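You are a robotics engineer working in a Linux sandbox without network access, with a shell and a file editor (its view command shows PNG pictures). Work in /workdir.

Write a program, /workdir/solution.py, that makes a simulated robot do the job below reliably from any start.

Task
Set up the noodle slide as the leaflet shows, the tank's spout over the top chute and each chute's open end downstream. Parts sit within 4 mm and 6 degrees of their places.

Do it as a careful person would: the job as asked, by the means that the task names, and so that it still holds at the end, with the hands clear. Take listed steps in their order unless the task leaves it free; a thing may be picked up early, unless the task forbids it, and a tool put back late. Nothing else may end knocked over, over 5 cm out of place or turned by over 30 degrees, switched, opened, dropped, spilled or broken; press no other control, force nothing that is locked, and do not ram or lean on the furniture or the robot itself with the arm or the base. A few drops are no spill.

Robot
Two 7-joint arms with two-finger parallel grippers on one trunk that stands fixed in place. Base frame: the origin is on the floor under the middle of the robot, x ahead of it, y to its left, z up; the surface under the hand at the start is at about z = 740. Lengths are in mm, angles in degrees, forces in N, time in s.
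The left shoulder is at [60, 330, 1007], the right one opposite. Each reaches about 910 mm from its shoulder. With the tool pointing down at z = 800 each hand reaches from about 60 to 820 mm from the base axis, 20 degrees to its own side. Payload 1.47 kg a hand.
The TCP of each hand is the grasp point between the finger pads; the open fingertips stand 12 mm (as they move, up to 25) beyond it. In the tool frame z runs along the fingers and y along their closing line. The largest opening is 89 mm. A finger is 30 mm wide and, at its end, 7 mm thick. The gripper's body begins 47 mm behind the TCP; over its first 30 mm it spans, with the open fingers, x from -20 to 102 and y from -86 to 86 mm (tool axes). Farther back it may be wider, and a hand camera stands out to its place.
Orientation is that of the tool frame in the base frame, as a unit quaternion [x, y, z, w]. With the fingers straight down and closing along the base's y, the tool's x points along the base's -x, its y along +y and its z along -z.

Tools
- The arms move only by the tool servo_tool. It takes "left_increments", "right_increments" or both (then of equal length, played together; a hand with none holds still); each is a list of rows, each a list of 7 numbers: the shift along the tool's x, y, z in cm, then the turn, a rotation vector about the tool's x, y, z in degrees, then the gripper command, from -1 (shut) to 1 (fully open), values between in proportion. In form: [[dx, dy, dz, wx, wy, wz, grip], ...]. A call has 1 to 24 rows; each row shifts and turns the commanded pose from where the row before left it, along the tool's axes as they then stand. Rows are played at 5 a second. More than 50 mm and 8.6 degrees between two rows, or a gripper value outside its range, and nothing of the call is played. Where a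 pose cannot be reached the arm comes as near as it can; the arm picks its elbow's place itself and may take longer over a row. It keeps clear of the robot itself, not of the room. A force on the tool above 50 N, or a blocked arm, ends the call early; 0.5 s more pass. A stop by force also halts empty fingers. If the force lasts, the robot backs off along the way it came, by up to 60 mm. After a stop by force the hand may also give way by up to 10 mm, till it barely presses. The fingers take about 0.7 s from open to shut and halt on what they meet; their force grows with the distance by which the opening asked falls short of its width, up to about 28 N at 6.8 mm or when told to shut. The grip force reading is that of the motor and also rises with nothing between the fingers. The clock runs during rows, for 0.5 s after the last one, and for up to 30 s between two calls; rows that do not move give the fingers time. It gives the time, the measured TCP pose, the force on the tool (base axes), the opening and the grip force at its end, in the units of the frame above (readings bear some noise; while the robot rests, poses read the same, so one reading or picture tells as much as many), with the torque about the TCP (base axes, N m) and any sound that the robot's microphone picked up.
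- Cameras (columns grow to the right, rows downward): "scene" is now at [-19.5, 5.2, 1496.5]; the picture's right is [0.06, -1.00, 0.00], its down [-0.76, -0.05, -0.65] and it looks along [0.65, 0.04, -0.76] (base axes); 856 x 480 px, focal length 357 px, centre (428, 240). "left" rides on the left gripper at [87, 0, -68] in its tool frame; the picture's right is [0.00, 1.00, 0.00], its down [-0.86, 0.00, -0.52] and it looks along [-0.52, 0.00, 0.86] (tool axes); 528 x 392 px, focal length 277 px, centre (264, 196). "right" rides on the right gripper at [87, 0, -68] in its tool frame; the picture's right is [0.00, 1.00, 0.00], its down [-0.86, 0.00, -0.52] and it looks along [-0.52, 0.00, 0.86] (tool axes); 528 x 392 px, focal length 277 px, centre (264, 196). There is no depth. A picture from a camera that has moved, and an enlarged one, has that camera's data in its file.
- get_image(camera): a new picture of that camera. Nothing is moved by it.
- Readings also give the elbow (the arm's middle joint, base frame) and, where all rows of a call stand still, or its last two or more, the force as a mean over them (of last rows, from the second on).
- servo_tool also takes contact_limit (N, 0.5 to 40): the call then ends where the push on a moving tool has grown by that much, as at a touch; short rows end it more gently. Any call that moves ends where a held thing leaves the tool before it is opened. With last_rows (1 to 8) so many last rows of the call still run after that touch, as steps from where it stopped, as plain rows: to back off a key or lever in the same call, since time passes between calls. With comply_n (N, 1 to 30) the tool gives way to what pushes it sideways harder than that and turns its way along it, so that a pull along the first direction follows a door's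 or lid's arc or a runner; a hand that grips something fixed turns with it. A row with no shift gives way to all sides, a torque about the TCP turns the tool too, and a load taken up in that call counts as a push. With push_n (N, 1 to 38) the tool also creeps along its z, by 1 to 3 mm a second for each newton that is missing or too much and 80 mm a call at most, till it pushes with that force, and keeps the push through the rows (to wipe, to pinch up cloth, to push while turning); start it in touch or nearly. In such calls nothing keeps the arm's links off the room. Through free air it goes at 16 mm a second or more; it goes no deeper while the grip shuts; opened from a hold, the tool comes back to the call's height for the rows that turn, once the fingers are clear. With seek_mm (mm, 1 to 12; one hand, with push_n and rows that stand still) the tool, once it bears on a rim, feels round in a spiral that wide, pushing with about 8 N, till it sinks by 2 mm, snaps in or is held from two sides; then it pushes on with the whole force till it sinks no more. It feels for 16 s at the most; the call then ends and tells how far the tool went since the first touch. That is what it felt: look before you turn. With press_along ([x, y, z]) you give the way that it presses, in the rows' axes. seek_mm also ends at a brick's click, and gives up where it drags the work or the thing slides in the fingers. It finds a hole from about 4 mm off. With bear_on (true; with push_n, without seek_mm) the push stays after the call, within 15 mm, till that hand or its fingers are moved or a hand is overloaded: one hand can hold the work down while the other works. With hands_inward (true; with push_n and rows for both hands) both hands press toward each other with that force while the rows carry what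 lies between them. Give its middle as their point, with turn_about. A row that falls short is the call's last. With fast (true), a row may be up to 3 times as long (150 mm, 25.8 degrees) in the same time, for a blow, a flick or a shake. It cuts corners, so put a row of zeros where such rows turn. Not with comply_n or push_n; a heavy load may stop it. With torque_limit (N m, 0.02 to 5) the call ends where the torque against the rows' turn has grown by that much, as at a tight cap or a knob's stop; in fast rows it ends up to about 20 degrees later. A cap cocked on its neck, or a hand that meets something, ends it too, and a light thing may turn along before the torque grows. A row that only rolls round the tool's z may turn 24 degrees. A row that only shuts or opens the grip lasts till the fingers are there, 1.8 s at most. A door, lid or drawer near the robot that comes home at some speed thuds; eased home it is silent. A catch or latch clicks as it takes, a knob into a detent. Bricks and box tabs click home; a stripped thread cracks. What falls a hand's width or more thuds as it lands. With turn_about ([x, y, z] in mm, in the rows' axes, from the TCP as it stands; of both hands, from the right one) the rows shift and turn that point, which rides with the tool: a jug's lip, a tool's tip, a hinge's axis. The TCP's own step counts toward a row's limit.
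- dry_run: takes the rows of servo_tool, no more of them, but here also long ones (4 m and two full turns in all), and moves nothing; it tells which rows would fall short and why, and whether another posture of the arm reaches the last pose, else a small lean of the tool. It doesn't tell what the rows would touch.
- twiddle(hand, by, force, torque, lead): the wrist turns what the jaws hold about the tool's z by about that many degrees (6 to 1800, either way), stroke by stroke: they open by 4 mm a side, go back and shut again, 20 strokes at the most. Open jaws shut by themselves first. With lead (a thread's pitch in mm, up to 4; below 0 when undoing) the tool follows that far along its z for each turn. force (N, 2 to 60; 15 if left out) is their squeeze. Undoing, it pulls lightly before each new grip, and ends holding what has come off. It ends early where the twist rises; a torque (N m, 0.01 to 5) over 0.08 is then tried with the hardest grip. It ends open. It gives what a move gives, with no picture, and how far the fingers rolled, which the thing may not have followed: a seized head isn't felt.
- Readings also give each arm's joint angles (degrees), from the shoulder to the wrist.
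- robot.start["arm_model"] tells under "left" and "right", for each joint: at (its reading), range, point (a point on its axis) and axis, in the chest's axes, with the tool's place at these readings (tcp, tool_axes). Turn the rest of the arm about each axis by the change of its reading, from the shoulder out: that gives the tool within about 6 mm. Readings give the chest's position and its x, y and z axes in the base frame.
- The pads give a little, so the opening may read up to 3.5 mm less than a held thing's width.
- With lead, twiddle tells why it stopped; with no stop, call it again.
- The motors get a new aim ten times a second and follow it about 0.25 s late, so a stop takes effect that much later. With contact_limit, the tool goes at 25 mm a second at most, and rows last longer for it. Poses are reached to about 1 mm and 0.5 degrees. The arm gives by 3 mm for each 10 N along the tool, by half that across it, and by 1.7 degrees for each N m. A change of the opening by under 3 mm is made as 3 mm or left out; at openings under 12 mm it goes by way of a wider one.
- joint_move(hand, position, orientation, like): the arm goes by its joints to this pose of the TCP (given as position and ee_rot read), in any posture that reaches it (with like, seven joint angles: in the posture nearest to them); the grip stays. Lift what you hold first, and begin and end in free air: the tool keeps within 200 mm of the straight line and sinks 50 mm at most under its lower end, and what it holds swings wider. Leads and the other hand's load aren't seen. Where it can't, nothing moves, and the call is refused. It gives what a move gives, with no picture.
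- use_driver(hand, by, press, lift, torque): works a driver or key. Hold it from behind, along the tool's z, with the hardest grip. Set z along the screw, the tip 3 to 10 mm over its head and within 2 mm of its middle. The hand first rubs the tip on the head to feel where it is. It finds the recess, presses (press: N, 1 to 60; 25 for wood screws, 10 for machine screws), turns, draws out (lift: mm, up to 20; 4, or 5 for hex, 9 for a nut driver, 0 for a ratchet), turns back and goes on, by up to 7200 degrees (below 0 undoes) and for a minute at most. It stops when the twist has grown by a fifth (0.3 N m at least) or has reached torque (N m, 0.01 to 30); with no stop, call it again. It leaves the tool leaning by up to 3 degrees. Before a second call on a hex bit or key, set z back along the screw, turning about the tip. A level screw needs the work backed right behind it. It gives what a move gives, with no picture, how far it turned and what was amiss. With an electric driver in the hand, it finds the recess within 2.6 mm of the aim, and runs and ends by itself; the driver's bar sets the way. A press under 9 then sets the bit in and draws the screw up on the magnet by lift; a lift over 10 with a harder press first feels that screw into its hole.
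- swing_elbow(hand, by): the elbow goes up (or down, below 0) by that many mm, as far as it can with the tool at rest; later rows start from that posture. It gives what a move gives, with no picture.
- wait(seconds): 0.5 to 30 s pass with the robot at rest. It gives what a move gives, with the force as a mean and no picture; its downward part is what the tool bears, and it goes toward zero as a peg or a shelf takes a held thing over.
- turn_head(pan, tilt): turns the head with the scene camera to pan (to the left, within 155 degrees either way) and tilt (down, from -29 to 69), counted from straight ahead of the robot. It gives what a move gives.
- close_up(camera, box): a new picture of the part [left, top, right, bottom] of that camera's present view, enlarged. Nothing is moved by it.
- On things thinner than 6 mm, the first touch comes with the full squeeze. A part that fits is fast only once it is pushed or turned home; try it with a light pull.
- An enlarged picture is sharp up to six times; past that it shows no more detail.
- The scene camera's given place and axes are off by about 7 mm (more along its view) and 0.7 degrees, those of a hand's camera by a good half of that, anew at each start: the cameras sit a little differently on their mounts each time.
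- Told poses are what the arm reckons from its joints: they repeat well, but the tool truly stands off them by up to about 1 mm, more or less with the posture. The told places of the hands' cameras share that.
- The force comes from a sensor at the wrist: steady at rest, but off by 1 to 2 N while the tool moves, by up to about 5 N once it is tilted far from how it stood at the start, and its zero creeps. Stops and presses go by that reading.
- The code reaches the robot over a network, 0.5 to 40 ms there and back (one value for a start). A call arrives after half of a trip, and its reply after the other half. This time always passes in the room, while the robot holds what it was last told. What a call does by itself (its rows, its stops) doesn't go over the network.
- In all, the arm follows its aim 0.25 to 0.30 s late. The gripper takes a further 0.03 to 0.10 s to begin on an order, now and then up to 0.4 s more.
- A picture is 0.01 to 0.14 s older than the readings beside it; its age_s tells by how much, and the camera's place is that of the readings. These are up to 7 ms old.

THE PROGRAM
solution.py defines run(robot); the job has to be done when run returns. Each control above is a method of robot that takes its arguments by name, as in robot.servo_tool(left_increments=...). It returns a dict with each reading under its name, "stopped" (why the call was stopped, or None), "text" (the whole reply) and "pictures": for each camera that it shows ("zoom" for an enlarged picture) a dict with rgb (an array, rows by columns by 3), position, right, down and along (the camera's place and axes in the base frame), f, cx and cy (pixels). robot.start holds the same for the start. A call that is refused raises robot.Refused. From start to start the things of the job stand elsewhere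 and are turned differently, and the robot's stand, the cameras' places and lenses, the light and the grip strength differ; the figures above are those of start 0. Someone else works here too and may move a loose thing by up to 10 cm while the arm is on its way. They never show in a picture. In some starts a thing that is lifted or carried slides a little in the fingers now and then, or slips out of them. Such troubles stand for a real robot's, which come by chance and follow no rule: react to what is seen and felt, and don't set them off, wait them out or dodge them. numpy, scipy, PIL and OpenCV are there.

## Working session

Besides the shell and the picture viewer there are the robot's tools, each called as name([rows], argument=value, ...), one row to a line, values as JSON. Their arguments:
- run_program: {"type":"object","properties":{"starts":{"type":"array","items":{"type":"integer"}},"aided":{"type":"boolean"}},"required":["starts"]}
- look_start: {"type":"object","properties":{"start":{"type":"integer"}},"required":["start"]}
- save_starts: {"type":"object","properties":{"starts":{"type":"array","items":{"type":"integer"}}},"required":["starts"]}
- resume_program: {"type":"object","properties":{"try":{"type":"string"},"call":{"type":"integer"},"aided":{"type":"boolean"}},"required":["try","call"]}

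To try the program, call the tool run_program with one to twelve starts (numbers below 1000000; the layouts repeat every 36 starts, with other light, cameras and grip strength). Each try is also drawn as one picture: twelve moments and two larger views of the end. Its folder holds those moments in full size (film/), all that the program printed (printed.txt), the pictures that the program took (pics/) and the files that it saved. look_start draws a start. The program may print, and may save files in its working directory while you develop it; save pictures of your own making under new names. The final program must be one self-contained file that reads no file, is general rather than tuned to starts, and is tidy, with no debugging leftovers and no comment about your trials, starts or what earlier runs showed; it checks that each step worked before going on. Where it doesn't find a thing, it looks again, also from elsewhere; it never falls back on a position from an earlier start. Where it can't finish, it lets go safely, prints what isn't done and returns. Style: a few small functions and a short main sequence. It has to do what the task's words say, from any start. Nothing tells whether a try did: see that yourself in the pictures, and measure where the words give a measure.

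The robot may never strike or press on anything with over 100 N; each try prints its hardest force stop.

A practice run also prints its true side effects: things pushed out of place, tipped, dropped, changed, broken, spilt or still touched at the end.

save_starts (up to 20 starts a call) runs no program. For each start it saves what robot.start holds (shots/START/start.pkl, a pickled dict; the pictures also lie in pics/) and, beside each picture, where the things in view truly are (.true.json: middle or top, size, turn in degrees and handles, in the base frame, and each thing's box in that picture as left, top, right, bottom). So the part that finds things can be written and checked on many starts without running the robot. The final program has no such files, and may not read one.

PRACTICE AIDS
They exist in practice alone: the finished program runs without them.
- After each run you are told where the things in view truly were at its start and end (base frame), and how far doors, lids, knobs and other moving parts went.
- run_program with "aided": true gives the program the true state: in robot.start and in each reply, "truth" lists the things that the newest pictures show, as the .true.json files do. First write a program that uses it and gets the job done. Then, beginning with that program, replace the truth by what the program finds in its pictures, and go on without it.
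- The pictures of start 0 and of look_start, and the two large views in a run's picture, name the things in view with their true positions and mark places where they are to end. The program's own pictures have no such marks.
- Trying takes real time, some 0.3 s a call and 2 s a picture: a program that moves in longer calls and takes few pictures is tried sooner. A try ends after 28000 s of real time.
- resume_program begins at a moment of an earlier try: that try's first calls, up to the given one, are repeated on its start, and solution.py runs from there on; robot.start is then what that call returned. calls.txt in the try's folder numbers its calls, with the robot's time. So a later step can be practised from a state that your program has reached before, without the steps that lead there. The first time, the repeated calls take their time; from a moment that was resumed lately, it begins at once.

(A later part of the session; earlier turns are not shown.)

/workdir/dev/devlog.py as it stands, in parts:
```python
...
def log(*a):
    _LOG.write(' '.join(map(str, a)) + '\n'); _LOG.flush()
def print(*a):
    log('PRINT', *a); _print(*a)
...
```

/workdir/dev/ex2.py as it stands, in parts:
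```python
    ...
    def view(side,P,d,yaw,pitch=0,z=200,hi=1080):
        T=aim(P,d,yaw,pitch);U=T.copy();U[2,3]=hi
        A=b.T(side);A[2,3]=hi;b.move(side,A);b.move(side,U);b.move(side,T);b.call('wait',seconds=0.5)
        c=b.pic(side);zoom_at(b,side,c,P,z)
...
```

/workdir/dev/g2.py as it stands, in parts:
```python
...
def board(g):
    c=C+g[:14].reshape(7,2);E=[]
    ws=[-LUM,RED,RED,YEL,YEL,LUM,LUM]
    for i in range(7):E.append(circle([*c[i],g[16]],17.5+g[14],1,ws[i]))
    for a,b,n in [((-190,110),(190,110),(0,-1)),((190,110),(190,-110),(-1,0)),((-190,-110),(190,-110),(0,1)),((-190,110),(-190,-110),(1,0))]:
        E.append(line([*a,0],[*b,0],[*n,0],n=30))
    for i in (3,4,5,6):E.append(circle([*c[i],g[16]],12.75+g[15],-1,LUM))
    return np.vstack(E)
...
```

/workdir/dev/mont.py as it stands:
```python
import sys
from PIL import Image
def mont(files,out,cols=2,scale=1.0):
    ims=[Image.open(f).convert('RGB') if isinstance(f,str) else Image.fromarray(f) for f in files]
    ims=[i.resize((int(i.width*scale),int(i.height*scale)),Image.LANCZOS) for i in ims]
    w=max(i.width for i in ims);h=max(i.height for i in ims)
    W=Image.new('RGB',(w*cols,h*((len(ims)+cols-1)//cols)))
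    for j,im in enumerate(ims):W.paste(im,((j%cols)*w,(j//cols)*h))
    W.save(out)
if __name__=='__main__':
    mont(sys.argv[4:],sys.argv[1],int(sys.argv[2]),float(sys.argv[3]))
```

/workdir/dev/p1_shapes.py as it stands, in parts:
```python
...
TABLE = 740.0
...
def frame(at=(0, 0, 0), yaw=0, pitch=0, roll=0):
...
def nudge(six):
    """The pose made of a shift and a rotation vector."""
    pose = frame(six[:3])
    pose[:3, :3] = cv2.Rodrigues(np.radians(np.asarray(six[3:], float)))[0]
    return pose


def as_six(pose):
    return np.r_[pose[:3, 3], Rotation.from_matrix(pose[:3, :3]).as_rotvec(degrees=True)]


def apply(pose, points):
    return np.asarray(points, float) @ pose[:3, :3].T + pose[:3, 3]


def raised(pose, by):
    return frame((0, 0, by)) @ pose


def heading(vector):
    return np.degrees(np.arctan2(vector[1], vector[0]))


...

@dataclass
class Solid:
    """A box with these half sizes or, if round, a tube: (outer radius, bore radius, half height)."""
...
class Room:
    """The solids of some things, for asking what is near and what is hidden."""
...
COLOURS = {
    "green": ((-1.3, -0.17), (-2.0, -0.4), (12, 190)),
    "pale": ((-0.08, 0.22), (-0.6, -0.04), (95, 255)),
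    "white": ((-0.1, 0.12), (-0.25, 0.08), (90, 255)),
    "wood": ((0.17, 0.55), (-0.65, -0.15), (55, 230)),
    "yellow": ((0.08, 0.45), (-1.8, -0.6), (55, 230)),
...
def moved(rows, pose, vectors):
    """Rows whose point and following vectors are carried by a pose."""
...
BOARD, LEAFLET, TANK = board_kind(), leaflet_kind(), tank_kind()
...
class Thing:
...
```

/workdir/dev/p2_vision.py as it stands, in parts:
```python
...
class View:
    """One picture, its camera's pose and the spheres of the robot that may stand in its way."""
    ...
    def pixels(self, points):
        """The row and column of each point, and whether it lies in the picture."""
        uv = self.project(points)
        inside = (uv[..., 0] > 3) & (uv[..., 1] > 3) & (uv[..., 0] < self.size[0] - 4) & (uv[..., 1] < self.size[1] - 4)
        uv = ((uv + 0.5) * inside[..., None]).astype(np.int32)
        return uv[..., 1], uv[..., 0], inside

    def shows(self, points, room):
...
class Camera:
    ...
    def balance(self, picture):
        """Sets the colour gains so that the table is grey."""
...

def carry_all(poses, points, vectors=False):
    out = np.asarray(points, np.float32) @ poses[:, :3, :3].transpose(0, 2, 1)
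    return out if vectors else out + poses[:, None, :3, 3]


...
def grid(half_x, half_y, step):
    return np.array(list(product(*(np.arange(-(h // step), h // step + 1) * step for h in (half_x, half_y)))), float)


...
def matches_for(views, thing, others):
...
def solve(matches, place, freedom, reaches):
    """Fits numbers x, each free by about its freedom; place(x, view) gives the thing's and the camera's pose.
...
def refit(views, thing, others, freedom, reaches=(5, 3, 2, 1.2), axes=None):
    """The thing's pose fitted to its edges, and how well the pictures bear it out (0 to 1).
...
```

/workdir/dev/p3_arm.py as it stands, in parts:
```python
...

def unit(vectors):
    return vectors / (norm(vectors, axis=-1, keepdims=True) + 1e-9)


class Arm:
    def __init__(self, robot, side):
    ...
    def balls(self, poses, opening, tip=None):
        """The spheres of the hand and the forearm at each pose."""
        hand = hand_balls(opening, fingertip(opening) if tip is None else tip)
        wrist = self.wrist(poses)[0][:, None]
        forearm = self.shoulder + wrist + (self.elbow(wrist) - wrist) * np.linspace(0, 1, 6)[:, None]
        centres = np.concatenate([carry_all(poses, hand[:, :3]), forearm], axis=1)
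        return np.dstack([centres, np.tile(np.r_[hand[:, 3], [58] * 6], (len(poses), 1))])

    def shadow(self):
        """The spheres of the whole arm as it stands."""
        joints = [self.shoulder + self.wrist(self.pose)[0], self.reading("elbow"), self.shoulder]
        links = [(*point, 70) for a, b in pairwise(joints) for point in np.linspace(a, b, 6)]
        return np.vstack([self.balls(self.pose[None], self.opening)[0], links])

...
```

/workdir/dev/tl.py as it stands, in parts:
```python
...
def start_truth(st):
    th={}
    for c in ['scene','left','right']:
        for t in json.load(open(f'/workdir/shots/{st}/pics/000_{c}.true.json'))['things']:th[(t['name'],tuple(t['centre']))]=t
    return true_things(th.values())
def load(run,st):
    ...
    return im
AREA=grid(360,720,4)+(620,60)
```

run_program(starts=[0,1,2,3,4,5,6,7,8,9], aided=true)

```text
start 0: the program ran to its end; ended at 84 s after 51 calls; force stops 0; side effects: none; picture: runs/008_start0/film.png
truly, at the start (base frame, mm): noodle slide board middle [580.0, 82.0, 754.0], turned -82.0 degrees; short bamboo post middle [706.0, -416.0, 784.0], turned 63.0 degrees; short bamboo post middle [751.0, -139.0, 784.0], turned 142.0 degrees; medium bamboo post middle [635.0, -306.0, 812.0], turned -95.0 degrees; medium bamboo post middle [631.0, -356.0, 812.0], turned -95.0 degrees; long bamboo post middle [693.0, -236.0, 834.0], turned -95.0 degrees; long bamboo post middle [689.0, -286.0, 834.0], turned -95.0 degrees; longest bamboo post middle [685.0, -336.0, 855.0], turned -95.0 degrees; long bamboo chute middle [778.0, 443.0, 766.0], turned -77.0 degrees; short bamboo chute middle [536.0, 504.0, 765.0], turned -94.0 degrees; long bamboo chute middle [447.0, 436.0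, 766.0], turned 88.0 degrees; catch pail middle [539.0, -235.0, 762.0], turned -89.0 degrees; woven strainer middle [528.0, -423.0, 760.0], turned 7.0 degrees; dipping cup middle [437.0, -181.0, 765.0], turned 80.0 degrees; dipping cup middle [425.0, -284.0, 765.0], turned 149.0 degrees; bamboo water tank middle [643.0, 546.0, 775.0], turned 40.0 degrees
truly, at the end (base frame, mm): noodle slide board middle [580.0, 82.0, 754.0], turned -82.0 degrees; short bamboo post middle [706.0, -416.0, 784.0], turned 63.0 degrees; short bamboo post middle [751.0, -139.0, 784.0], turned 142.0 degrees; medium bamboo post middle [635.0, -306.0, 812.0], turned -95.0 degrees; medium bamboo post middle [631.0, -356.0, 812.0], turned -95.0 degrees; long bamboo post middle [693.0, -236.0, 834.0], turned -95.0 degrees; long bamboo post middle [689.0, -286.0, 834.0], turned -95.0 degrees; longest bamboo post middle [685.0, -336.0, 855.0], turned -95.0 degrees; long bamboo chute middle [778.0, 443.0, 766.0], turned -77.0 degrees; short bamboo chute middle [536.0, 504.0, 765.0], turned -94.0 degrees; long bamboo chute middle [447.0, 436.0, 766.0], turned 88.0 degrees; catch pail middle [539.0, -235.0, 762.0], turned -89.0 degrees; woven strainer middle [528.0, -423.0, 760.0], turned 7.0 degrees; dipping cup middle [437.0, -181.0, 765.0], turned 80.0 degrees; dipping cup middle [425.0, -284.0, 765.0], turned 149.0 degrees; bamboo water tank middle [643.0, 546.0, 775.0], turned 40.0 degrees

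start 1: the program ran to its end; ended at 81 s after 50 calls; force stops 0; side effects: none; picture: runs/008_start1/film.png
truly, at the start (base frame, mm): noodle slide board middle [557.0, 10.0, 754.0], turned -88.0 degrees; short bamboo post middle [820.0, -308.0, 784.0], turned 165.0 degrees; short bamboo post middle [733.0, -114.0, 784.0], turned -69.0 degrees; medium bamboo post middle [649.0, -366.0, 812.0], turned -89.0 degrees; medium bamboo post middle [650.0, -416.0, 812.0], turned -89.0 degrees; long bamboo post middle [700.0, -291.0, 834.0], turned -89.0 degrees; long bamboo post middle [701.0, -341.0, 834.0], turned -89.0 degrees; longest bamboo post middle [702.0, -391.0, 855.0], turned -89.0 degrees; long bamboo chute middle [582.0, 246.0, 766.0], turned -179.0 degrees; short bamboo chute middle [544.0, 452.0, 765.0], turned 170.0 degrees; long bamboo chute middle [513.0, 318.0, 766.0], turned -175.0 degrees; catch pail middle [507.0, -299.0, 762.0], turned -92.0 degrees; woven strainer middle [492.0, -437.0, 760.0], turned 160.0 degrees; dipping cup middle [457.0, -583.0, 765.0], turned -136.0 degrees; dipping cup middle [377.0, -92.0, 765.0], turned 50.0 degrees; bamboo water tank middle [848.0, 315.0, 775.0], turned 89.0 degrees
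truly, at the end (base frame, mm): noodle slide board middle [557.0, 10.0, 754.0], turned -88.0 degrees; short bamboo post middle [820.0, -308.0, 784.0], turned 165.0 degrees; short bamboo post middle [733.0, -114.0, 784.0], turned -69.0 degrees; medium bamboo post middle [649.0, -366.0, 812.0], turned -89.0 degrees; medium bamboo post middle [650.0, -416.0, 812.0], turned -89.0 degrees; long bamboo post middle [700.0, -291.0, 834.0], turned -89.0 degrees; long bamboo post middle [701.0, -341.0, 834.0], turned -89.0 degrees; longest bamboo post middle [702.0, -391.0, 855.0], turned -89.0 degrees; long bamboo chute middle [582.0, 246.0, 766.0], turned -179.0 degrees; short bamboo chute middle [544.0, 452.0, 765.0], turned 170.0 degrees; long bamboo chute middle [513.0, 318.0, 766.0], turned -175.0 degrees; catch pail middle [507.0, -299.0, 762.0], turned -92.0 degrees; woven strainer middle [492.0, -437.0, 760.0], turned 160.0 degrees; dipping cup middle [457.0, -583.0, 765.0], turned -136.0 degrees; dipping cup middle [377.0, -92.0, 765.0], turned 50.0 degrees; bamboo water tank middle [848.0, 315.0, 775.0], turned 89.0 degrees

start 2: the program ran to its end; ended at 82 s after 49 calls; force stops 0; side effects: none; picture: runs/008_start2/film.png
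truly, at the start (base frame, mm): noodle slide board middle [577.0, 47.0, 754.0], turned -91.0 degrees; short bamboo post middle [410.0, 61.0, 784.0], turned 153.0 degrees; short bamboo post middle [460.0, -508.0, 784.0], turned 64.0 degrees; medium bamboo post middle [701.0, -347.0, 812.0], turned -87.0 degrees; medium bamboo post middle [703.0, -397.0, 812.0], turned -87.0 degrees; long bamboo post middle [749.0, -270.0, 834.0], turned -87.0 degrees; long bamboo post middle [751.0, -320.0, 834.0], turned -87.0 degrees; longest bamboo post middle [754.0, -369.0, 855.0], turned -87.0 degrees; long bamboo chute middle [561.0, 283.0, 766.0], turned -178.0 degrees; short bamboo chute middle [570.0, 571.0, 765.0], turned -140.0 degrees; long bamboo chute middle [496.0, 403.0, 766.0], turned -170.0 degrees; catch pail middle [538.0, -233.0, 762.0], turned -83.0 degrees; woven strainer middle [580.0, -408.0, 760.0], turned -91.0 degrees; dipping cup middle [401.0, -161.0, 765.0], turned 77.0 degrees; dipping cup middle [410.0, -329.0, 765.0], turned 42.0 degrees; bamboo water tank middle [682.0, 435.0, 775.0], turned 91.0 degrees
truly, at the end (base frame, mm): noodle slide board middle [577.0, 47.0, 754.0], turned -91.0 degrees; short bamboo post middle [410.0, 61.0, 784.0], turned 153.0 degrees; short bamboo post middle [460.0, -508.0, 784.0], turned 64.0 degrees; medium bamboo post middle [701.0, -347.0, 812.0], turned -87.0 degrees; medium bamboo post middle [703.0, -397.0, 812.0], turned -87.0 degrees; long bamboo post middle [749.0, -270.0, 834.0], turned -87.0 degrees; long bamboo post middle [751.0, -320.0, 834.0], turned -87.0 degrees; longest bamboo post middle [754.0, -369.0, 855.0], turned -87.0 degrees; long bamboo chute middle [561.0, 283.0, 766.0], turned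 -178.0 degrees; short bamboo chute middle [570.0, 571.0, 765.0], turned -140.0 degrees; long bamboo chute middle [496.0, 403.0, 766.0], turned -170.0 degrees; catch pail middle [538.0, -233.0, 762.0], turned -83.0 degrees; woven strainer middle [580.0, -408.0, 760.0], turned -91.0 degrees; dipping cup middle [401.0, -161.0, 765.0], turned 77.0 degrees; dipping cup middle [410.0, -329.0, 765.0], turned 42.0 degrees; bamboo water tank middle [682.0, 435.0, 775.0], turned 91.0 degrees

start 3: the program ran to its end; ended at 82 s after 51 calls; force stops 0; side effects: none; picture: runs/008_start3/film.png
truly, at the start (base frame, mm): noodle slide board middle [529.0, 124.0, 754.0], turned -91.0 degrees; short bamboo post middle [430.0, -378.0, 784.0], turned -155.0 degrees; short bamboo post middle [379.0, -12.0, 784.0], turned 159.0 degrees; medium bamboo post middle [642.0, -254.0, 812.0], turned -82.0 degrees; medium bamboo post middle [649.0, -303.0, 812.0], turned -82.0 degrees; long bamboo post middle [684.0, -172.0, 834.0], turned -82.0 degrees; long bamboo post middle [690.0, -222.0, 834.0], turned -82.0 degrees; longest bamboo post middle [697.0, -272.0, 855.0], turned -82.0 degrees; long bamboo chute middle [510.0, 398.0, 766.0], turned -174.0 degrees; short bamboo chute middle [411.0, 640.0, 765.0], turned 42.0 degrees; long bamboo chute middle [497.0, 486.0, 766.0], turned 180.0 degrees; catch pail middle [526.0, -144.0, 762.0], turned -94.0 degrees; woven strainer middle [473.0, -281.0, 760.0], turned 12.0 degrees; dipping cup middle [363.0, -107.0, 765.0], turned 121.0 degrees; dipping cup middle [350.0, -234.0, 765.0], turned 86.0 degrees; bamboo water tank middle [658.0, 575.0, 775.0], turned -48.0 degrees
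truly, at the end (base frame, mm): noodle slide board middle [529.0, 124.0, 754.0], turned -91.0 degrees; short bamboo post middle [430.0, -378.0, 784.0], turned -155.0 degrees; short bamboo post middle [379.0, -12.0, 784.0], turned 159.0 degrees; medium bamboo post middle [642.0, -254.0, 812.0], turned -82.0 degrees; medium bamboo post middle [649.0, -303.0, 812.0], turned -82.0 degrees; long bamboo post middle [684.0, -172.0, 834.0], turned -82.0 degrees; long bamboo post middle [690.0, -222.0, 834.0], turned -82.0 degrees; longest bamboo post middle [697.0, -272.0, 855.0], turned -82.0 degrees; long bamboo chute middle [510.0, 398.0, 766.0], turned -174.0 degrees; short bamboo chute middle [411.0, 640.0, 765.0], turned 42.0 degrees; long bamboo chute middle [497.0, 486.0, 766.0], turned 180.0 degrees; catch pail middle [526.0, -144.0, 762.0], turned -94.0 degrees; woven strainer middle [473.0, -281.0, 760.0], turned 12.0 degrees; dipping cup middle [363.0, -107.0, 765.0], turned 121.0 degrees; dipping cup middle [350.0, -234.0, 765.0], turned 86.0 degrees; bamboo water tank middle [658.0, 575.0, 775.0], turned -48.0 degrees

start 4: the program ran to its end; ended at 83 s after 50 calls; force stops 0; side effects: none; picture: runs/008_start4/film.png
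truly, at the start (base frame, mm): noodle slide board middle [531.0, 94.0, 754.0], turned 177.0 degrees; short bamboo post middle [714.0, -203.0, 784.0], turned 25.0 degrees; short bamboo post middle [724.0, -110.0, 784.0], turned -176.0 degrees; medium bamboo post middle [581.0, -197.0, 812.0], turned -90.0 degrees; medium bamboo post middle [581.0, -247.0, 812.0], turned -90.0 degrees; long bamboo post middle [634.0, -122.0, 834.0], turned -90.0 degrees; long bamboo post middle [633.0, -172.0, 834.0], turned -90.0 degrees; longest bamboo post middle [633.0, -222.0, 855.0], turned -90.0 degrees; long bamboo chute middle [471.0, 329.0, 766.0], turned 145.0 degrees; short bamboo chute middle [440.0, 550.0, 765.0], turned 180.0 degrees; long bamboo chute middle [552.0, 474.0, 766.0], turned -176.0 degrees; catch pail middle [480.0, -116.0, 762.0], turned -76.0 degrees; woven strainer middle [562.0, -358.0, 760.0], turned -161.0 degrees; dipping cup middle [367.0, -98.0, 765.0], turned -73.0 degrees; dipping cup middle [360.0, -251.0, 765.0], turned -174.0 degrees; bamboo water tank middle [590.0, 587.0, 775.0], turned 100.0 degrees
truly, at the end (base frame, mm): noodle slide board middle [531.0, 94.0, 754.0], turned 177.0 degrees; short bamboo post middle [714.0, -203.0, 784.0], turned 25.0 degrees; short bamboo post middle [724.0, -110.0, 784.0], turned -176.0 degrees; medium bamboo post middle [581.0, -197.0, 812.0], turned -90.0 degrees; medium bamboo post middle [581.0, -247.0, 812.0], turned -90.0 degrees; long bamboo post middle [634.0, -122.0, 834.0], turned -90.0 degrees; long bamboo post middle [633.0, -172.0, 834.0], turned -90.0 degrees; longest bamboo post middle [633.0, -222.0, 855.0], turned -90.0 degrees; long bamboo chute middle [471.0, 329.0, 766.0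], turned 145.0 degrees; short bamboo chute middle [440.0, 550.0, 765.0], turned 180.0 degrees; long bamboo chute middle [552.0, 474.0, 766.0], turned -176.0 degrees; catch pail middle [480.0, -116.0, 762.0], turned -76.0 degrees; woven strainer middle [562.0, -358.0, 760.0], turned -161.0 degrees; dipping cup middle [367.0, -98.0, 765.0], turned -73.0 degrees; dipping cup middle [360.0, -251.0, 765.0], turned -174.0 degrees; bamboo water tank middle [590.0, 587.0, 775.0], turned 100.0 degrees

start 5: the program ran to its end; ended at 80 s after 49 calls; force stops 0; side effects: none; picture: runs/008_start5/film.png
truly, at the start (base frame, mm): noodle slide board middle [560.0, 146.0, 754.0], turned -96.0 degrees; short bamboo post middle [573.0, -357.0, 784.0], turned 174.0 degrees; short bamboo post middle [650.0, -369.0, 784.0], turned 78.0 degrees; medium bamboo post middle [634.0, -197.0, 812.0], turned -91.0 degrees; medium bamboo post middle [633.0, -247.0, 812.0], turned -91.0 degrees; long bamboo post middle [687.0, -123.0, 834.0], turned -91.0 degrees; long bamboo post middle [686.0, -173.0, 834.0], turned -91.0 degrees; longest bamboo post middle [685.0, -223.0, 855.0], turned -91.0 degrees; long bamboo chute middle [514.0, 402.0, 766.0], turned -172.0 degrees; short bamboo chute middle [347.0, 435.0, 765.0], turned 92.0 degrees; long bamboo chute middle [702.0, 533.0, 766.0], turned 169.0 degrees; catch pail middle [507.0, -177.0, 762.0], turned -83.0 degrees; woven strainer middle [482.0, -357.0, 760.0], turned 98.0 degrees; dipping cup middle [366.0, 76.0, 765.0], turned -81.0 degrees; dipping cup middle [370.0, -74.0, 765.0], turned -39.0 degrees; bamboo water tank middle [457.0, 521.0, 775.0], turned 170.0 degrees
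truly, at the end (base frame, mm): noodle slide board middle [560.0, 146.0, 754.0], turned -96.0 degrees; short bamboo post middle [573.0, -357.0, 784.0], turned 174.0 degrees; short bamboo post middle [650.0, -369.0, 784.0], turned 78.0 degrees; medium bamboo post middle [634.0, -197.0, 812.0], turned -91.0 degrees; medium bamboo post middle [633.0, -247.0, 812.0], turned -91.0 degrees; long bamboo post middle [687.0, -123.0, 834.0], turned -91.0 degrees; long bamboo post middle [686.0, -173.0, 834.0], turned -91.0 degrees; longest bamboo post middle [685.0, -223.0, 855.0], turned -91.0 degrees; long bamboo chute middle [514.0, 402.0, 766.0], turned -172.0 degrees; short bamboo chute middle [347.0, 435.0, 765.0], turned 92.0 degrees; long bamboo chute middle [702.0, 533.0, 766.0], turned 169.0 degrees; catch pail middle [507.0, -177.0, 762.0], turned -83.0 degrees; woven strainer middle [482.0, -357.0, 760.0], turned 98.0 degrees; dipping cup middle [366.0, 76.0, 765.0], turned -81.0 degrees; dipping cup middle [370.0, -74.0, 765.0], turned -39.0 degrees; bamboo water tank middle [457.0, 521.0, 775.0], turned 170.0 degrees

start 6: the program ran to its end; ended at 82 s after 49 calls; force stops 0; side effects: none; picture: runs/008_start6/film.png
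truly, at the start (base frame, mm): noodle slide board middle [520.0, 40.0, 754.0], turned -90.0 degrees; short bamboo post middle [765.0, -337.0, 784.0], turned 41.0 degrees; short bamboo post middle [599.0, -481.0, 784.0], turned -167.0 degrees; medium bamboo post middle [609.0, -314.0, 812.0], turned -86.0 degrees; medium bamboo post middle [612.0, -364.0, 812.0], turned -86.0 degrees; long bamboo post middle [656.0, -236.0, 834.0], turned -86.0 degrees; long bamboo post middle [659.0, -285.0, 834.0], turned -86.0 degrees; longest bamboo post middle [663.0, -335.0, 855.0], turned -86.0 degrees; long bamboo chute middle [541.0, 280.0, 766.0], turned 173.0 degrees; short bamboo chute middle [461.0, 500.0, 765.0], turned -36.0 degrees; long bamboo chute middle [488.0, 364.0, 766.0], turned -179.0 degrees; catch pail middle [455.0, -235.0, 762.0], turned -79.0 degrees; woven strainer middle [478.0, -400.0, 760.0], turned -70.0 degrees; dipping cup middle [419.0, -524.0, 765.0], turned -97.0 degrees; dipping cup middle [351.0, -11.0, 765.0], turned 142.0 degrees; bamboo water tank middle [665.0, 512.0, 775.0], turned -105.0 degrees
truly, at the end (base frame, mm): noodle slide board middle [520.0, 40.0, 754.0], turned -90.0 degrees; short bamboo post middle [765.0, -337.0, 784.0], turned 41.0 degrees; short bamboo post middle [599.0, -481.0, 784.0], turned -167.0 degrees; medium bamboo post middle [609.0, -314.0, 812.0], turned -86.0 degrees; medium bamboo post middle [612.0, -364.0, 812.0], turned -86.0 degrees; long bamboo post middle [656.0, -236.0, 834.0], turned -86.0 degrees; long bamboo post middle [659.0, -285.0, 834.0], turned -86.0 degrees; longest bamboo post middle [663.0, -335.0, 855.0], turned -86.0 degrees; long bamboo chute middle [541.0, 280.0, 766.0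], turned 173.0 degrees; short bamboo chute middle [461.0, 500.0, 765.0], turned -36.0 degrees; long bamboo chute middle [488.0, 364.0, 766.0], turned -179.0 degrees; catch pail middle [455.0, -235.0, 762.0], turned -79.0 degrees; woven strainer middle [478.0, -400.0, 760.0], turned -70.0 degrees; dipping cup middle [419.0, -524.0, 765.0], turned -97.0 degrees; dipping cup middle [351.0, -11.0, 765.0], turned 142.0 degrees; bamboo water tank middle [665.0, 512.0, 775.0], turned -105.0 degrees

start 7: the program ran to its end; ended at 80 s after 49 calls; force stops 0; side effects: none; picture: runs/008_start7/film.png
truly, at the start (base frame, mm): noodle slide board middle [510.0, 145.0, 754.0], turned 72.0 degrees; short bamboo post middle [502.0, -425.0, 784.0], turned 87.0 degrees; short bamboo post middle [291.0, -265.0, 784.0], turned 163.0 degrees; medium bamboo post middle [577.0, -255.0, 812.0], turned -92.0 degrees; medium bamboo post middle [575.0, -305.0, 812.0], turned -92.0 degrees; long bamboo post middle [631.0, -182.0, 834.0], turned -92.0 degrees; long bamboo post middle [629.0, -232.0, 834.0], turned -92.0 degrees; longest bamboo post middle [628.0, -282.0, 855.0], turned -92.0 degrees; long bamboo chute middle [466.0, 408.0, 766.0], turned -178.0 degrees; short bamboo chute middle [424.0, 623.0, 765.0], turned 3.0 degrees; long bamboo chute middle [421.0, 491.0, 766.0], turned 172.0 degrees; catch pail middle [420.0, -152.0, 762.0], turned -87.0 degrees; woven strainer middle [466.0, -292.0, 760.0], turned -86.0 degrees; dipping cup middle [280.0, -79.0, 765.0], turned -84.0 degrees; dipping cup middle [289.0, 35.0, 765.0], turned -87.0 degrees; bamboo water tank middle [635.0, 547.0, 775.0], turned -8.0 degrees
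truly, at the end (base frame, mm): noodle slide board middle [510.0, 145.0, 754.0], turned 72.0 degrees; short bamboo post middle [502.0, -425.0, 784.0], turned 87.0 degrees; short bamboo post middle [291.0, -265.0, 784.0], turned 163.0 degrees; medium bamboo post middle [577.0, -255.0, 812.0], turned -92.0 degrees; medium bamboo post middle [575.0, -305.0, 812.0], turned -92.0 degrees; long bamboo post middle [631.0, -182.0, 834.0], turned -92.0 degrees; long bamboo post middle [629.0, -232.0, 834.0], turned -92.0 degrees; longest bamboo post middle [628.0, -282.0, 855.0], turned -92.0 degrees; long bamboo chute middle [466.0, 408.0, 766.0], turned -178.0 degrees; short bamboo chute middle [424.0, 623.0, 765.0], turned 3.0 degrees; long bamboo chute middle [421.0, 491.0, 766.0], turned 172.0 degrees; catch pail middle [420.0, -152.0, 762.0], turned -87.0 degrees; woven strainer middle [466.0, -292.0, 760.0], turned -86.0 degrees; dipping cup middle [280.0, -79.0, 765.0], turned -84.0 degrees; dipping cup middle [289.0, 35.0, 765.0], turned -87.0 degrees; bamboo water tank middle [635.0, 547.0, 775.0], turned -8.0 degrees

start 8: the program ran to its end; ended at 77 s after 49 calls; force stops 0; side effects: none; picture: runs/008_start8/film.png
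truly, at the start (base frame, mm): noodle slide board middle [463.0, 30.0, 754.0], turned -91.0 degrees; short bamboo post middle [493.0, -238.0, 784.0], turned -45.0 degrees; short bamboo post middle [666.0, -116.0, 784.0], turned 84.0 degrees; medium bamboo post middle [544.0, -315.0, 812.0], turned -90.0 degrees; medium bamboo post middle [544.0, -365.0, 812.0], turned -90.0 degrees; long bamboo post middle [596.0, -240.0, 834.0], turned -90.0 degrees; long bamboo post middle [596.0, -290.0, 834.0], turned -90.0 degrees; longest bamboo post middle [596.0, -340.0, 855.0], turned -90.0 degrees; long bamboo chute middle [492.0, 297.0, 766.0], turned 177.0 degrees; short bamboo chute middle [414.0, 548.0, 765.0], turned 41.0 degrees; long bamboo chute middle [412.0, 394.0, 766.0], turned -171.0 degrees; catch pail middle [766.0, -292.0, 762.0], turned -101.0 degrees; woven strainer middle [407.0, -382.0, 760.0], turned 66.0 degrees; dipping cup middle [289.0, -58.0, 765.0], turned 139.0 degrees; dipping cup middle [276.0, -334.0, 765.0], turned 91.0 degrees; bamboo water tank middle [602.0, 472.0, 775.0], turned -179.0 degrees
truly, at the end (base frame, mm): noodle slide board middle [463.0, 30.0, 754.0], turned -91.0 degrees; short bamboo post middle [493.0, -238.0, 784.0], turned -45.0 degrees; short bamboo post middle [666.0, -116.0, 784.0], turned 84.0 degrees; medium bamboo post middle [544.0, -315.0, 812.0], turned -90.0 degrees; medium bamboo post middle [544.0, -365.0, 812.0], turned -90.0 degrees; long bamboo post middle [596.0, -240.0, 834.0], turned -90.0 degrees; long bamboo post middle [596.0, -290.0, 834.0], turned -90.0 degrees; longest bamboo post middle [596.0, -340.0, 855.0], turned -90.0 degrees; long bamboo chute middle [492.0, 297.0, 766.0], turned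 177.0 degrees; short bamboo chute middle [414.0, 548.0, 765.0], turned 41.0 degrees; long bamboo chute middle [412.0, 394.0, 766.0], turned -171.0 degrees; catch pail middle [766.0, -292.0, 762.0], turned -101.0 degrees; woven strainer middle [407.0, -382.0, 760.0], turned 66.0 degrees; dipping cup middle [289.0, -58.0, 765.0], turned 139.0 degrees; dipping cup middle [276.0, -334.0, 765.0], turned 91.0 degrees; bamboo water tank middle [602.0, 472.0, 775.0], turned -179.0 degrees

start 9: the program ran to its end; ended at 86 s after 51 calls; force stops 0; side effects: none; picture: runs/008_start9/film.png
truly, at the start (base frame, mm): noodle slide board middle [666.0, 135.0, 754.0], turned -90.0 degrees; short bamboo post middle [831.0, -179.0, 784.0], turned 2.0 degrees; short bamboo post middle [814.0, -99.0, 784.0], turned 173.0 degrees; medium bamboo post middle [684.0, -216.0, 812.0], turned -90.0 degrees; medium bamboo post middle [684.0, -266.0, 812.0], turned -90.0 degrees; long bamboo post middle [737.0, -141.0, 834.0], turned -90.0 degrees; long bamboo post middle [737.0, -191.0, 834.0], turned -90.0 degrees; longest bamboo post middle [736.0, -241.0, 855.0], turned -90.0 degrees; long bamboo chute middle [650.0, 402.0, 766.0], turned -2.0 degrees; short bamboo chute middle [485.0, 626.0, 765.0], turned 170.0 degrees; long bamboo chute middle [574.0, 486.0, 766.0], turned 178.0 degrees; catch pail middle [582.0, -154.0, 762.0], turned -87.0 degrees; woven strainer middle [712.0, -411.0, 760.0], turned 133.0 degrees; dipping cup middle [472.0, -85.0, 765.0], turned 109.0 degrees; dipping cup middle [525.0, -256.0, 765.0], turned 82.0 degrees; bamboo water tank middle [639.0, 594.0, 775.0], turned 7.0 degrees
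truly, at the end (base frame, mm): noodle slide board middle [666.0, 135.0, 754.0], turned -90.0 degrees; short bamboo post middle [831.0, -179.0, 784.0], turned 2.0 degrees; short bamboo post middle [814.0, -99.0, 784.0], turned 173.0 degrees; medium bamboo post middle [684.0, -216.0, 812.0], turned -90.0 degrees; medium bamboo post middle [684.0, -266.0, 812.0], turned -90.0 degrees; long bamboo post middle [737.0, -141.0, 834.0], turned -90.0 degrees; long bamboo post middle [737.0, -191.0, 834.0], turned -90.0 degrees; longest bamboo post middle [736.0, -241.0, 855.0], turned -90.0 degrees; long bamboo chute middle [650.0, 402.0, 766.0], turned -2.0 degrees; short bamboo chute middle [485.0, 626.0, 765.0], turned 170.0 degrees; long bamboo chute middle [574.0, 486.0, 766.0], turned 178.0 degrees; catch pail middle [582.0, -154.0, 762.0], turned -87.0 degrees; woven strainer middle [712.0, -411.0, 760.0], turned 133.0 degrees; dipping cup middle [472.0, -85.0, 765.0], turned 109.0 degrees; dipping cup middle [525.0, -256.0, 765.0], turned 82.0 degrees; bamboo water tank middle [639.0, 594.0, 775.0], turned 7.0 degrees
```

```bash
cd /workdir; grep -h -B1 "^err" runs/008_start9/log.txt | cut -c1-190 | head -36; cd runs/008_start9/pics; python3 ../../../dev/mont.py /workdir/pics/m.png 3 0.65 $(ls *zoom.png); python3 ../../../dev/mont.py /workdir/pics/m2.png 4 0.8 $(ls *left.png *right.png | grep -v ^000)
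```

```text
  c14 t=17.7 servo n=3 l [661.4, 256.3, 1036.9] q [-12  30  28  68 -13  85 106] F [0.0, -0.2, -0.3] w 88.7   
err [ 0.39 -0.02  1.1   0.24 -0.08  0.22] model -99.1852187713732 [ 239.92  307.84 1243.14] [ 247.2  342.9 1237.9]
--
  c16 t=21.5 servo n=16 l [612.9, 152.1, 1037.8] q [-18  -3  36 122   2  25  -1] F [0.3, -0.2, 0.2] w 88.7   
err [ 0.75 -0.01  0.62  0.42  0.15  0.15] model 1.588054019818259e-14 [  98.9   317.48 1301.88] [  97.2  310.  1302.1]
--
  c18 t=25.3 servo n=16 l [591.9, 39.9, 1038.0] q [  0  33  43  68 -22  86 -88] F [0.4, 0.0, 0.1] w 88.7   
err [-0.44  0.18  0.    0.31  0.15 -0.04] model 99.1852187713732 [ 219.08  243.08 1243.14] [ 250.8  292.  1231.8]
--
  c22 t=31.8 servo n=1 l [477.9, 509.2, 1069.0] q [-49 -25  22 131  15  48 -11] F [0.1, -0.4, 0.0] w 88.7   
err [ 0.41 -0.09  0.53 -0.19 -0.41 -0.11] model 6.912352932529776e-15 [  -3.   303.  1296.7] [  22.1  256.1 1293. ]
--
  c25 t=34.9 servo n=1 l [747.5, 440.8, 1069.6] q [-34  29  34  75 -20  56  10] F [0.2, -0.3, 0.1] w 88.7   
err [ 0.57 -1.18 -0.06  0.1   0.04  0.03] model 8.442423333156591e-15 [ 229.44  357.01 1250.28] [ 224.9  404.  1243.1]
--
  c27 t=37.6 servo n=10 l [746.9, 90.2, 1068.9] q [ -4  38  39  63 -29  61  13] F [-0.3, -0.7, -0.3] w 88.7   
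err [-0.31  0.83  0.3   0.2   0.39 -0.02] model 1.4759332166139842e-14 [ 253.97  262.53 1222.52] [ 274.9  312.1 1212.1]
--
  c34 t=54.2 servo n=3 r [635.3, -16.7, 1039.8] q [ 20  48  24  37 -18  97 107] F [-0.1, 0.2, -0.4] w 88.7   
err [-0.04  0.75 -1.8  -0.02  0.16 -0.07] model 101.05601303747734 [ 276.74 -212.04 1173.54] [ 286.  -225.1 1170.1]
--
  c36 t=58.7 servo n=16 r [621.0, 100.1, 1038.2] q [ -1  30  48  90 -36  37  22] F [-0.1, 0.6, 0.2] w 88.7   
err [ 0.03  0.29 -0.37 -0.03  0.15  0.05] model 6.994773272516642e-15 [ 185.07 -234.03 1259.53] [ 236.8 -294.  1242.9]
--
  c38 t=62.7 servo n=16 r [512.1, 145.4, 1038.8] q [ 31  54  53  34 -42 103 -90] F [-0.2, 0.1, 0.0] w 88.7   
err [-0.1   0.23 -0.8   0.14  0.08  0.02] model -101.05601303747734 [ 230.03 -151.17 1173.54] [ 257.9 -163.1 1154. ]
--
  c41 t=69.9 servo n=22 r [478.6, -390.0, 1070.2] q [-66 -45  43 134  43  61 -33] F [0.0, 0.5, -0.4] w 88.7   
err [ 1.69  0.2  -0.2   0.32  0.46 -0.06] model 8.006507324307734e-15 [ -41.08 -315.56 1286.64] [  19.9 -150.9 1241.9]
--
  c44 t=73.6 servo n=1 r [747.0, -319.8, 1069.3] q [-136  -37  116   77   42   62  -22] F [-0.1, 0.6, -0.2] w 88.7   
err [-0.15 -0.24 -0.06 -0.04  0.18 -0.12] model 1.2738318315058232e-14 [ 222.79 -327.64 1256.24] [ 235.1 -228.9 1226.1]
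--
  c46 t=77.8 servo n=14 r [447.9, 27.7, 1069.9] q [-30 -23  64 117  31  51 -22] F [-0.1, 0.3, -0.3] w 88.7   
err [ 0.01  0.27 -0.65  0.1   0.1   0.07] model 2.2309814111087822e-14 [  64.53 -325.82 1304.64] [   2.1 -241.  1284.9]
```

View /workdir/pics/m.png

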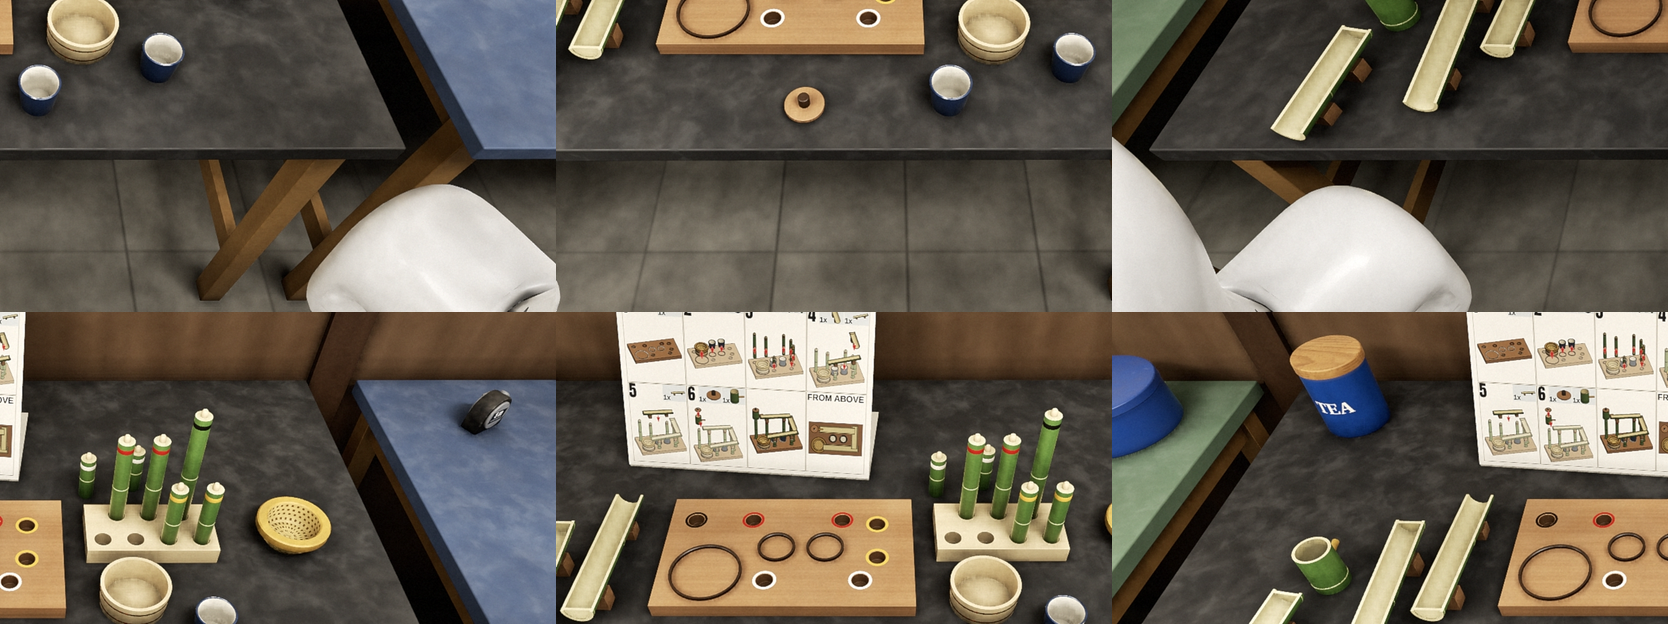

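View /workdir/pics/m2.png

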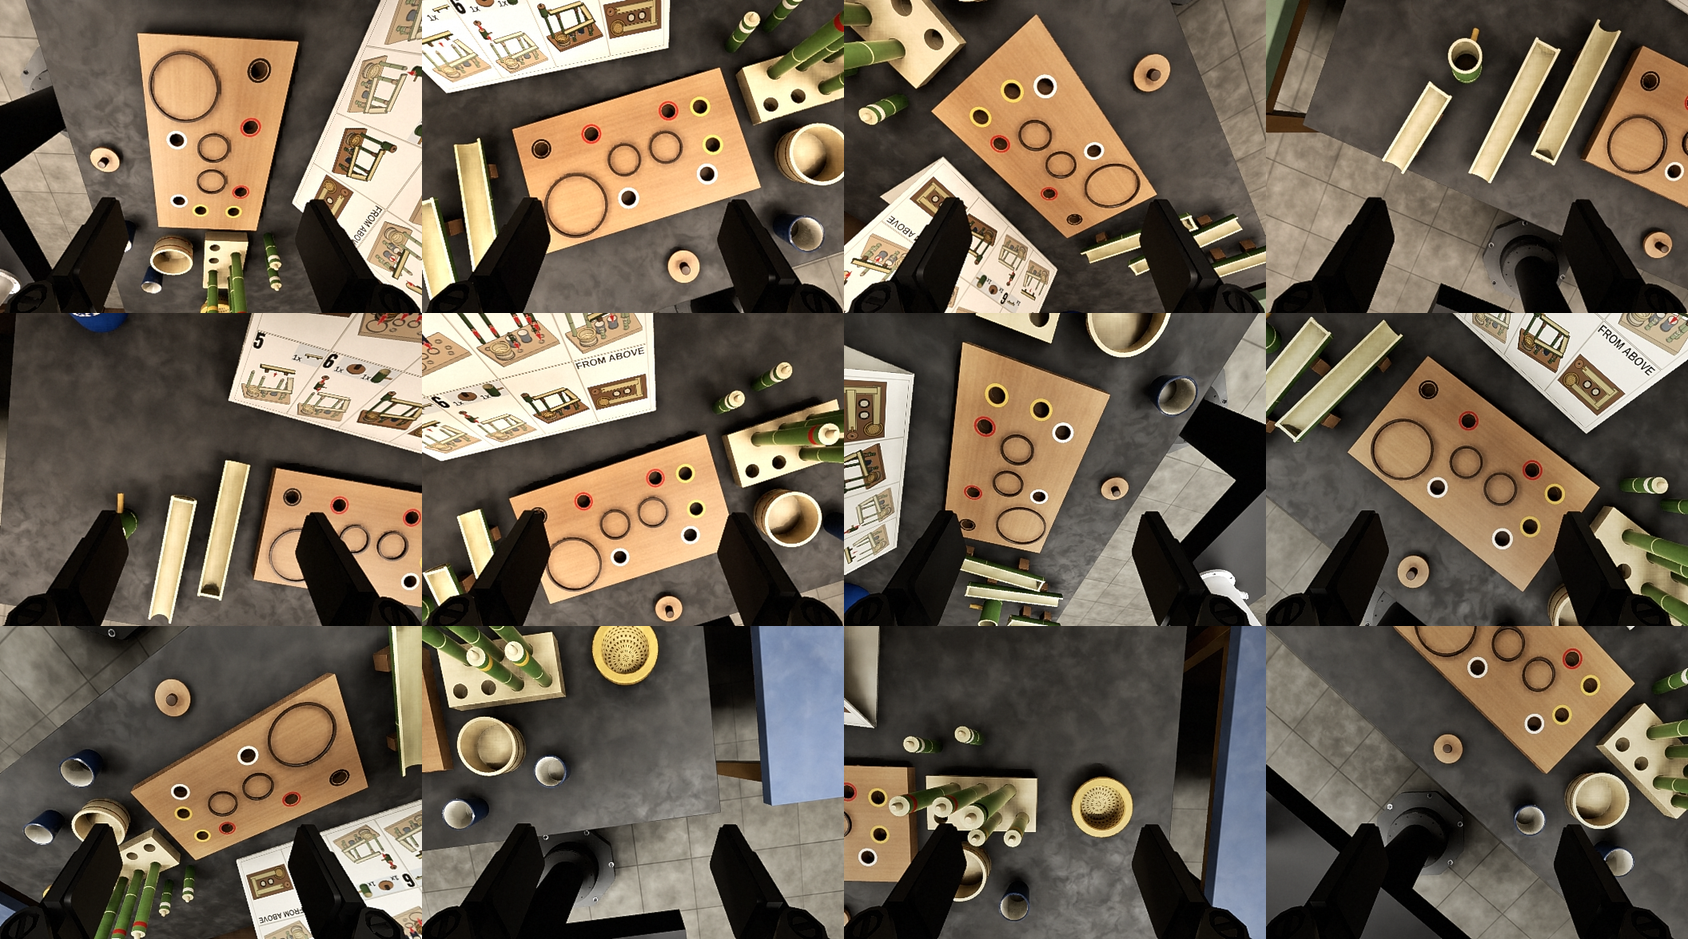

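```bash
cd /workdir/dev; python3 - <<'E'
s=open('p2_vision.py').read()
a=s.index("def carry_all(");b=s.index("@dataclass\nclass Match")
new='''def grid(half_x, half_y, step, at=(0, 0, 0)):
    xs, ys = (np.arange(-(half // step), half // step + 1) * step for half in (half_x, half_y))
    return np.array(list(product(xs, ys, [0])), np.float32) + np.float32(at)


def thinned(rows, count):
    return rows[np.linspace(0, len(rows) - 1, min(count, len(rows))).astype(int)].astype(np.float32)


def colour_score(view, marks, shifts):
    """For each shift of the spots, the share of those facing the camera that have their colour."""
    rows, columns, inside = view.pixels(marks[:, :3] + shifts[:, None])
    seen = inside & (unit(view.pose[:3, 3] - shifts) @ marks[:, 3:6].T > 0.2)
    hits = view.likeness[marks[:, 6].astype(int), rows, columns] * seen
    return hits.sum(1) / np.maximum(seen.sum(1), len(marks) / 4)


def edge_score(view, edges, shifts, gap=3):
    """For each shift of the edges, how much their two sides differ as they should."""
    (r0, c0, seen), (r1, c1, also) = (view.pixels(edges[:, :3] + s * edges[:, 6:9] + shifts[:, None]) for s in (gap, -gap))
    step = ((view.rgb[r0, c0] - view.rgb[r1, c1]) * edges[:, 9:]).sum(2)
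    return (np.clip(step / 30, -0.5, 1) * (seen & also)).sum(1) / np.maximum((seen & also).sum(1), len(edges) * 0.6)


def guesses(view, kind, turns, shifts, count):
    """The poses, each one of the turns at one of the shifts, that fit the picture best; no two alike."""
    found = []
    for number, turn in enumerate(turns):
        marks, edges = moved([kind.spots], turn, 1), moved([kind.edges], turn, 3)
        near = shifts[colour_score(view, thinned(marks, 4 if len(turns) > 9 else 40), shifts) > 0.3]
        scores = colour_score(view, thinned(marks, 40), near) + edge_score(view, thinned(edges, 48), near)
        found.append(np.c_[scores, near, np.full(len(near), number)][scores > 0.8])
    found, ways, chosen = np.vstack(found), np.array([turn[:3, :3] for turn in turns]), []
    while len(found) and len(chosen) < count:
        best = found[found[:, 0].argmax()]
        chosen.append(frame(best[1:4]) @ turns[int(best[4])])
        turned = abs(ways - chosen[-1][:3, :3]).max((1, 2))[found[:, 4].astype(int)] > 0.7
        found = found[turned | (norm(found[:, 1:4] - best[1:4], axis=1) > 20)]
    return chosen


'''
s=s[:a]+new+s[b:]
open('p2_vision.py','w').write(s)
s=open('p1_shapes.py').read()
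s=s.replace('''def raised(pose, by):''','''def apply_all(poses, points):
    return np.asarray(points) @ poses[:, :3, :3].transpose(0, 2, 1) + poses[:, None, :3, 3]


def unit(vectors):
    return vectors / (norm(vectors, axis=-1, keepdims=True) + 1e-9)


def raised(pose, by):''')
open('p1_shapes.py','w').write(s)
s=open('p3_arm.py').read()
s=s.replace('''def unit(vectors):
    return vectors / (norm(vectors, axis=-1, keepdims=True) + 1e-9)


''','').replace('carry_all','apply_all')
open('p3_arm.py','w').write(s)
s=open('tl.py').read()
s=s.replace("AREA=grid(360,720,4)+(620,60)\n","")
s+='''
class FakeRobot:
    def __init__(s,start):s.start=start
def load2(run):
    L=pickle.load(open(f'/workdir/runs/{run}/log.pkl','rb'));S=L[0][2]
    arms={n:Arm(FakeRobot(S),n) for n in('left','right')};sc=Camera('scene');sc.balance(S['pictures']['scene'])
    V=[];last=S
    for i,(n,k,r) in enumerate(L):
        if 'left_position' in r:last=r
        if n in('get_image','close_up'):
            for a in arms.values():a.reply=last
            c=k['camera'];pic=list(r['pictures'].values())[0]
            if c=='scene':v=View(pic,sc,np.vstack([a.shadow() for a in arms.values()]))
            else:a=arms[c];v=View(pic,a.camera,a.balls(a.pose[None],a.opening)[0])
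            v.reply=last;v.call=i;v.truth=r.get('truth');V.append(v)
    return V,arms,sc
'''
open('tl.py','w').write(s)
E
cat > t2.py <<'E'
from tl import *
import collections
def calibrate(views, board):
    matches=matches_for(views,board,[])
    x,q=solve(matches,lambda x,v:(board.pose@nudge(x[6:12]),v.told@nudge(x[:6])),(5,5,5,.6,.6,.6,15,15,0,0,0,2),(25,16,10,6,3,2,1.2))
    views[0].camera.error=nudge(x[:6]);return board.pose@nudge(x[6:]),q,x[:6]
def prep(st,verbose=False):
    V,arms,sc=load2(f'008_start{st}');T=start_truth(st);B=[t for t in T if t.kind is BOARD][0];tiles=V[1:7]
    t0=time.time();G=guesses(V[0],BOARD,[frame(yaw=y) for y in range(0,360,4)],grid(220,260,8,(560,100,TABLE)),3)
    R=[refit(tiles,Thing(BOARD,g),[],(20,20,10,1,1,5),(10,6,3,2,1.2)) for g in G];p,q=max(R,key=lambda r:r[1])
    if verbose:print(st,'%.1f'%(time.time()-t0),[round(float(r[1]),2) for r in R],as_six(inv(B.pose)@p))
    b=Thing(BOARD,frame((*p[:2,3],TABLE),heading(p[:3,0])))
    for vs in(V[7:10],V[13:16]):
        b.pose,q,x=calibrate(vs,b)
        if verbose:print('   ',round(q,2),x,as_six(inv(B.pose)@b.pose))
    sc.error=inv(V[0].told)@b.pose@inv(p)@V[0].told
    return V,T,b
if __name__=='__main__':
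  stats=collections.defaultdict(list)
  for st in range(10):
    V,T,b=prep(st,True)
    for t in T:
      for tag,vs in(('s',V[1:7]),('h',V[7:])):
        oth=[o for o in T if o is not t]
        pose,q=refit(vs,t,oth,(5,5,0,0,0,3),(5,3,2,1.2))
        for v in vs:
            m=t.kind.spots;P=apply(pose,m[:,:3]);r,cc,_=v.pixels(P);e=v.pose[:3,3]-P
            ok=v.shows(P,Room(T))&((m[:,3:6]@pose[:3,:3].T*e).sum(1)>.25*norm(e,axis=1))
            for i in np.flatnonzero(ok):
                x=v.rgb[r[i],cc[i]]+4;stats[(list(COLOURS)[int(m[i,6])],t.kind.name.split()[-1],tag)].append([np.log(x[0]/x[1]),np.log(x[2]/x[1]),x.mean()-4])
  for k in sorted(stats):print(k,len(stats[k]),*np.percentile(stats[k],[5,50,95],axis=0).T)
E
python3 t2.py
```

```text
0 0.7 [0.83] [ 3.27  5.3  -8.3  -0.39  0.42 -0.2 ]
    0.97 [ 3.17 -3.13 -3.37  0.18 -0.08  0.02] [-0.1  -0.23  0.    0.    0.   -0.16]
    0.97 [ 0.46 -1.69 -5.07  0.12  0.01 -0.38] [-0.14 -0.4   0.    0.    0.    0.2 ]
1 0.8 [0.8] [11.07  7.01 -2.48  0.18 -0.46  0.05]
    0.94 [ 1.27  6.74 -2.67  0.19 -0.14  0.29] [0.47 0.53 0.   0.   0.   0.13]
    0.98 [-1.75 -1.27 -7.11 -0.18  0.09  0.01] [ 1.26 -0.42  0.    0.    0.    0.45]
2 0.8 [0.79] [-9.81 -2.64 -6.73  0.23  0.59  0.07]
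    0.97 [-1.81 -2.19  2.38 -0.18 -0.45  0.27] [ 0.44  0.8   0.    0.    0.   -0.19]
    0.98 [-1.13 -3.02  0.77 -0.09 -0.02 -0.32] [-0.21  0.87  0.    0.    0.    0.67]
3 0.9 [0.83] [-12.83   2.41  -0.09   0.1    0.35   0.51]
    0.93 [ 0.89  0.45 -3.57 -0.55 -0.61  0.79] [-1.33  0.44  0.    0.    0.    0.  ]
    0.97 [-3.12  2.31 -2.95 -0.27 -0.27 -0.54] [-1.06 -0.9   0.    0.    0.    1.04]Traceback (most recent call last):
  File "/workdir/dev/t2.py", line 21, in <module>
    V,T,b=prep(st,True)
          ~~~~^^^^^^^^^
  File "/workdir/dev/t2.py", line 10, in prep
    R=[refit(tiles,Thing(BOARD,g),[],(20,20,10,1,1,5),(10,6,3,2,1.2)) for g in G];p,q=max(R,key=lambda r:r[1])
                                                                                      ~~~^^^^^^^^^^^^^^^^^^^^^
ValueError: max() iterable argument is empty
```

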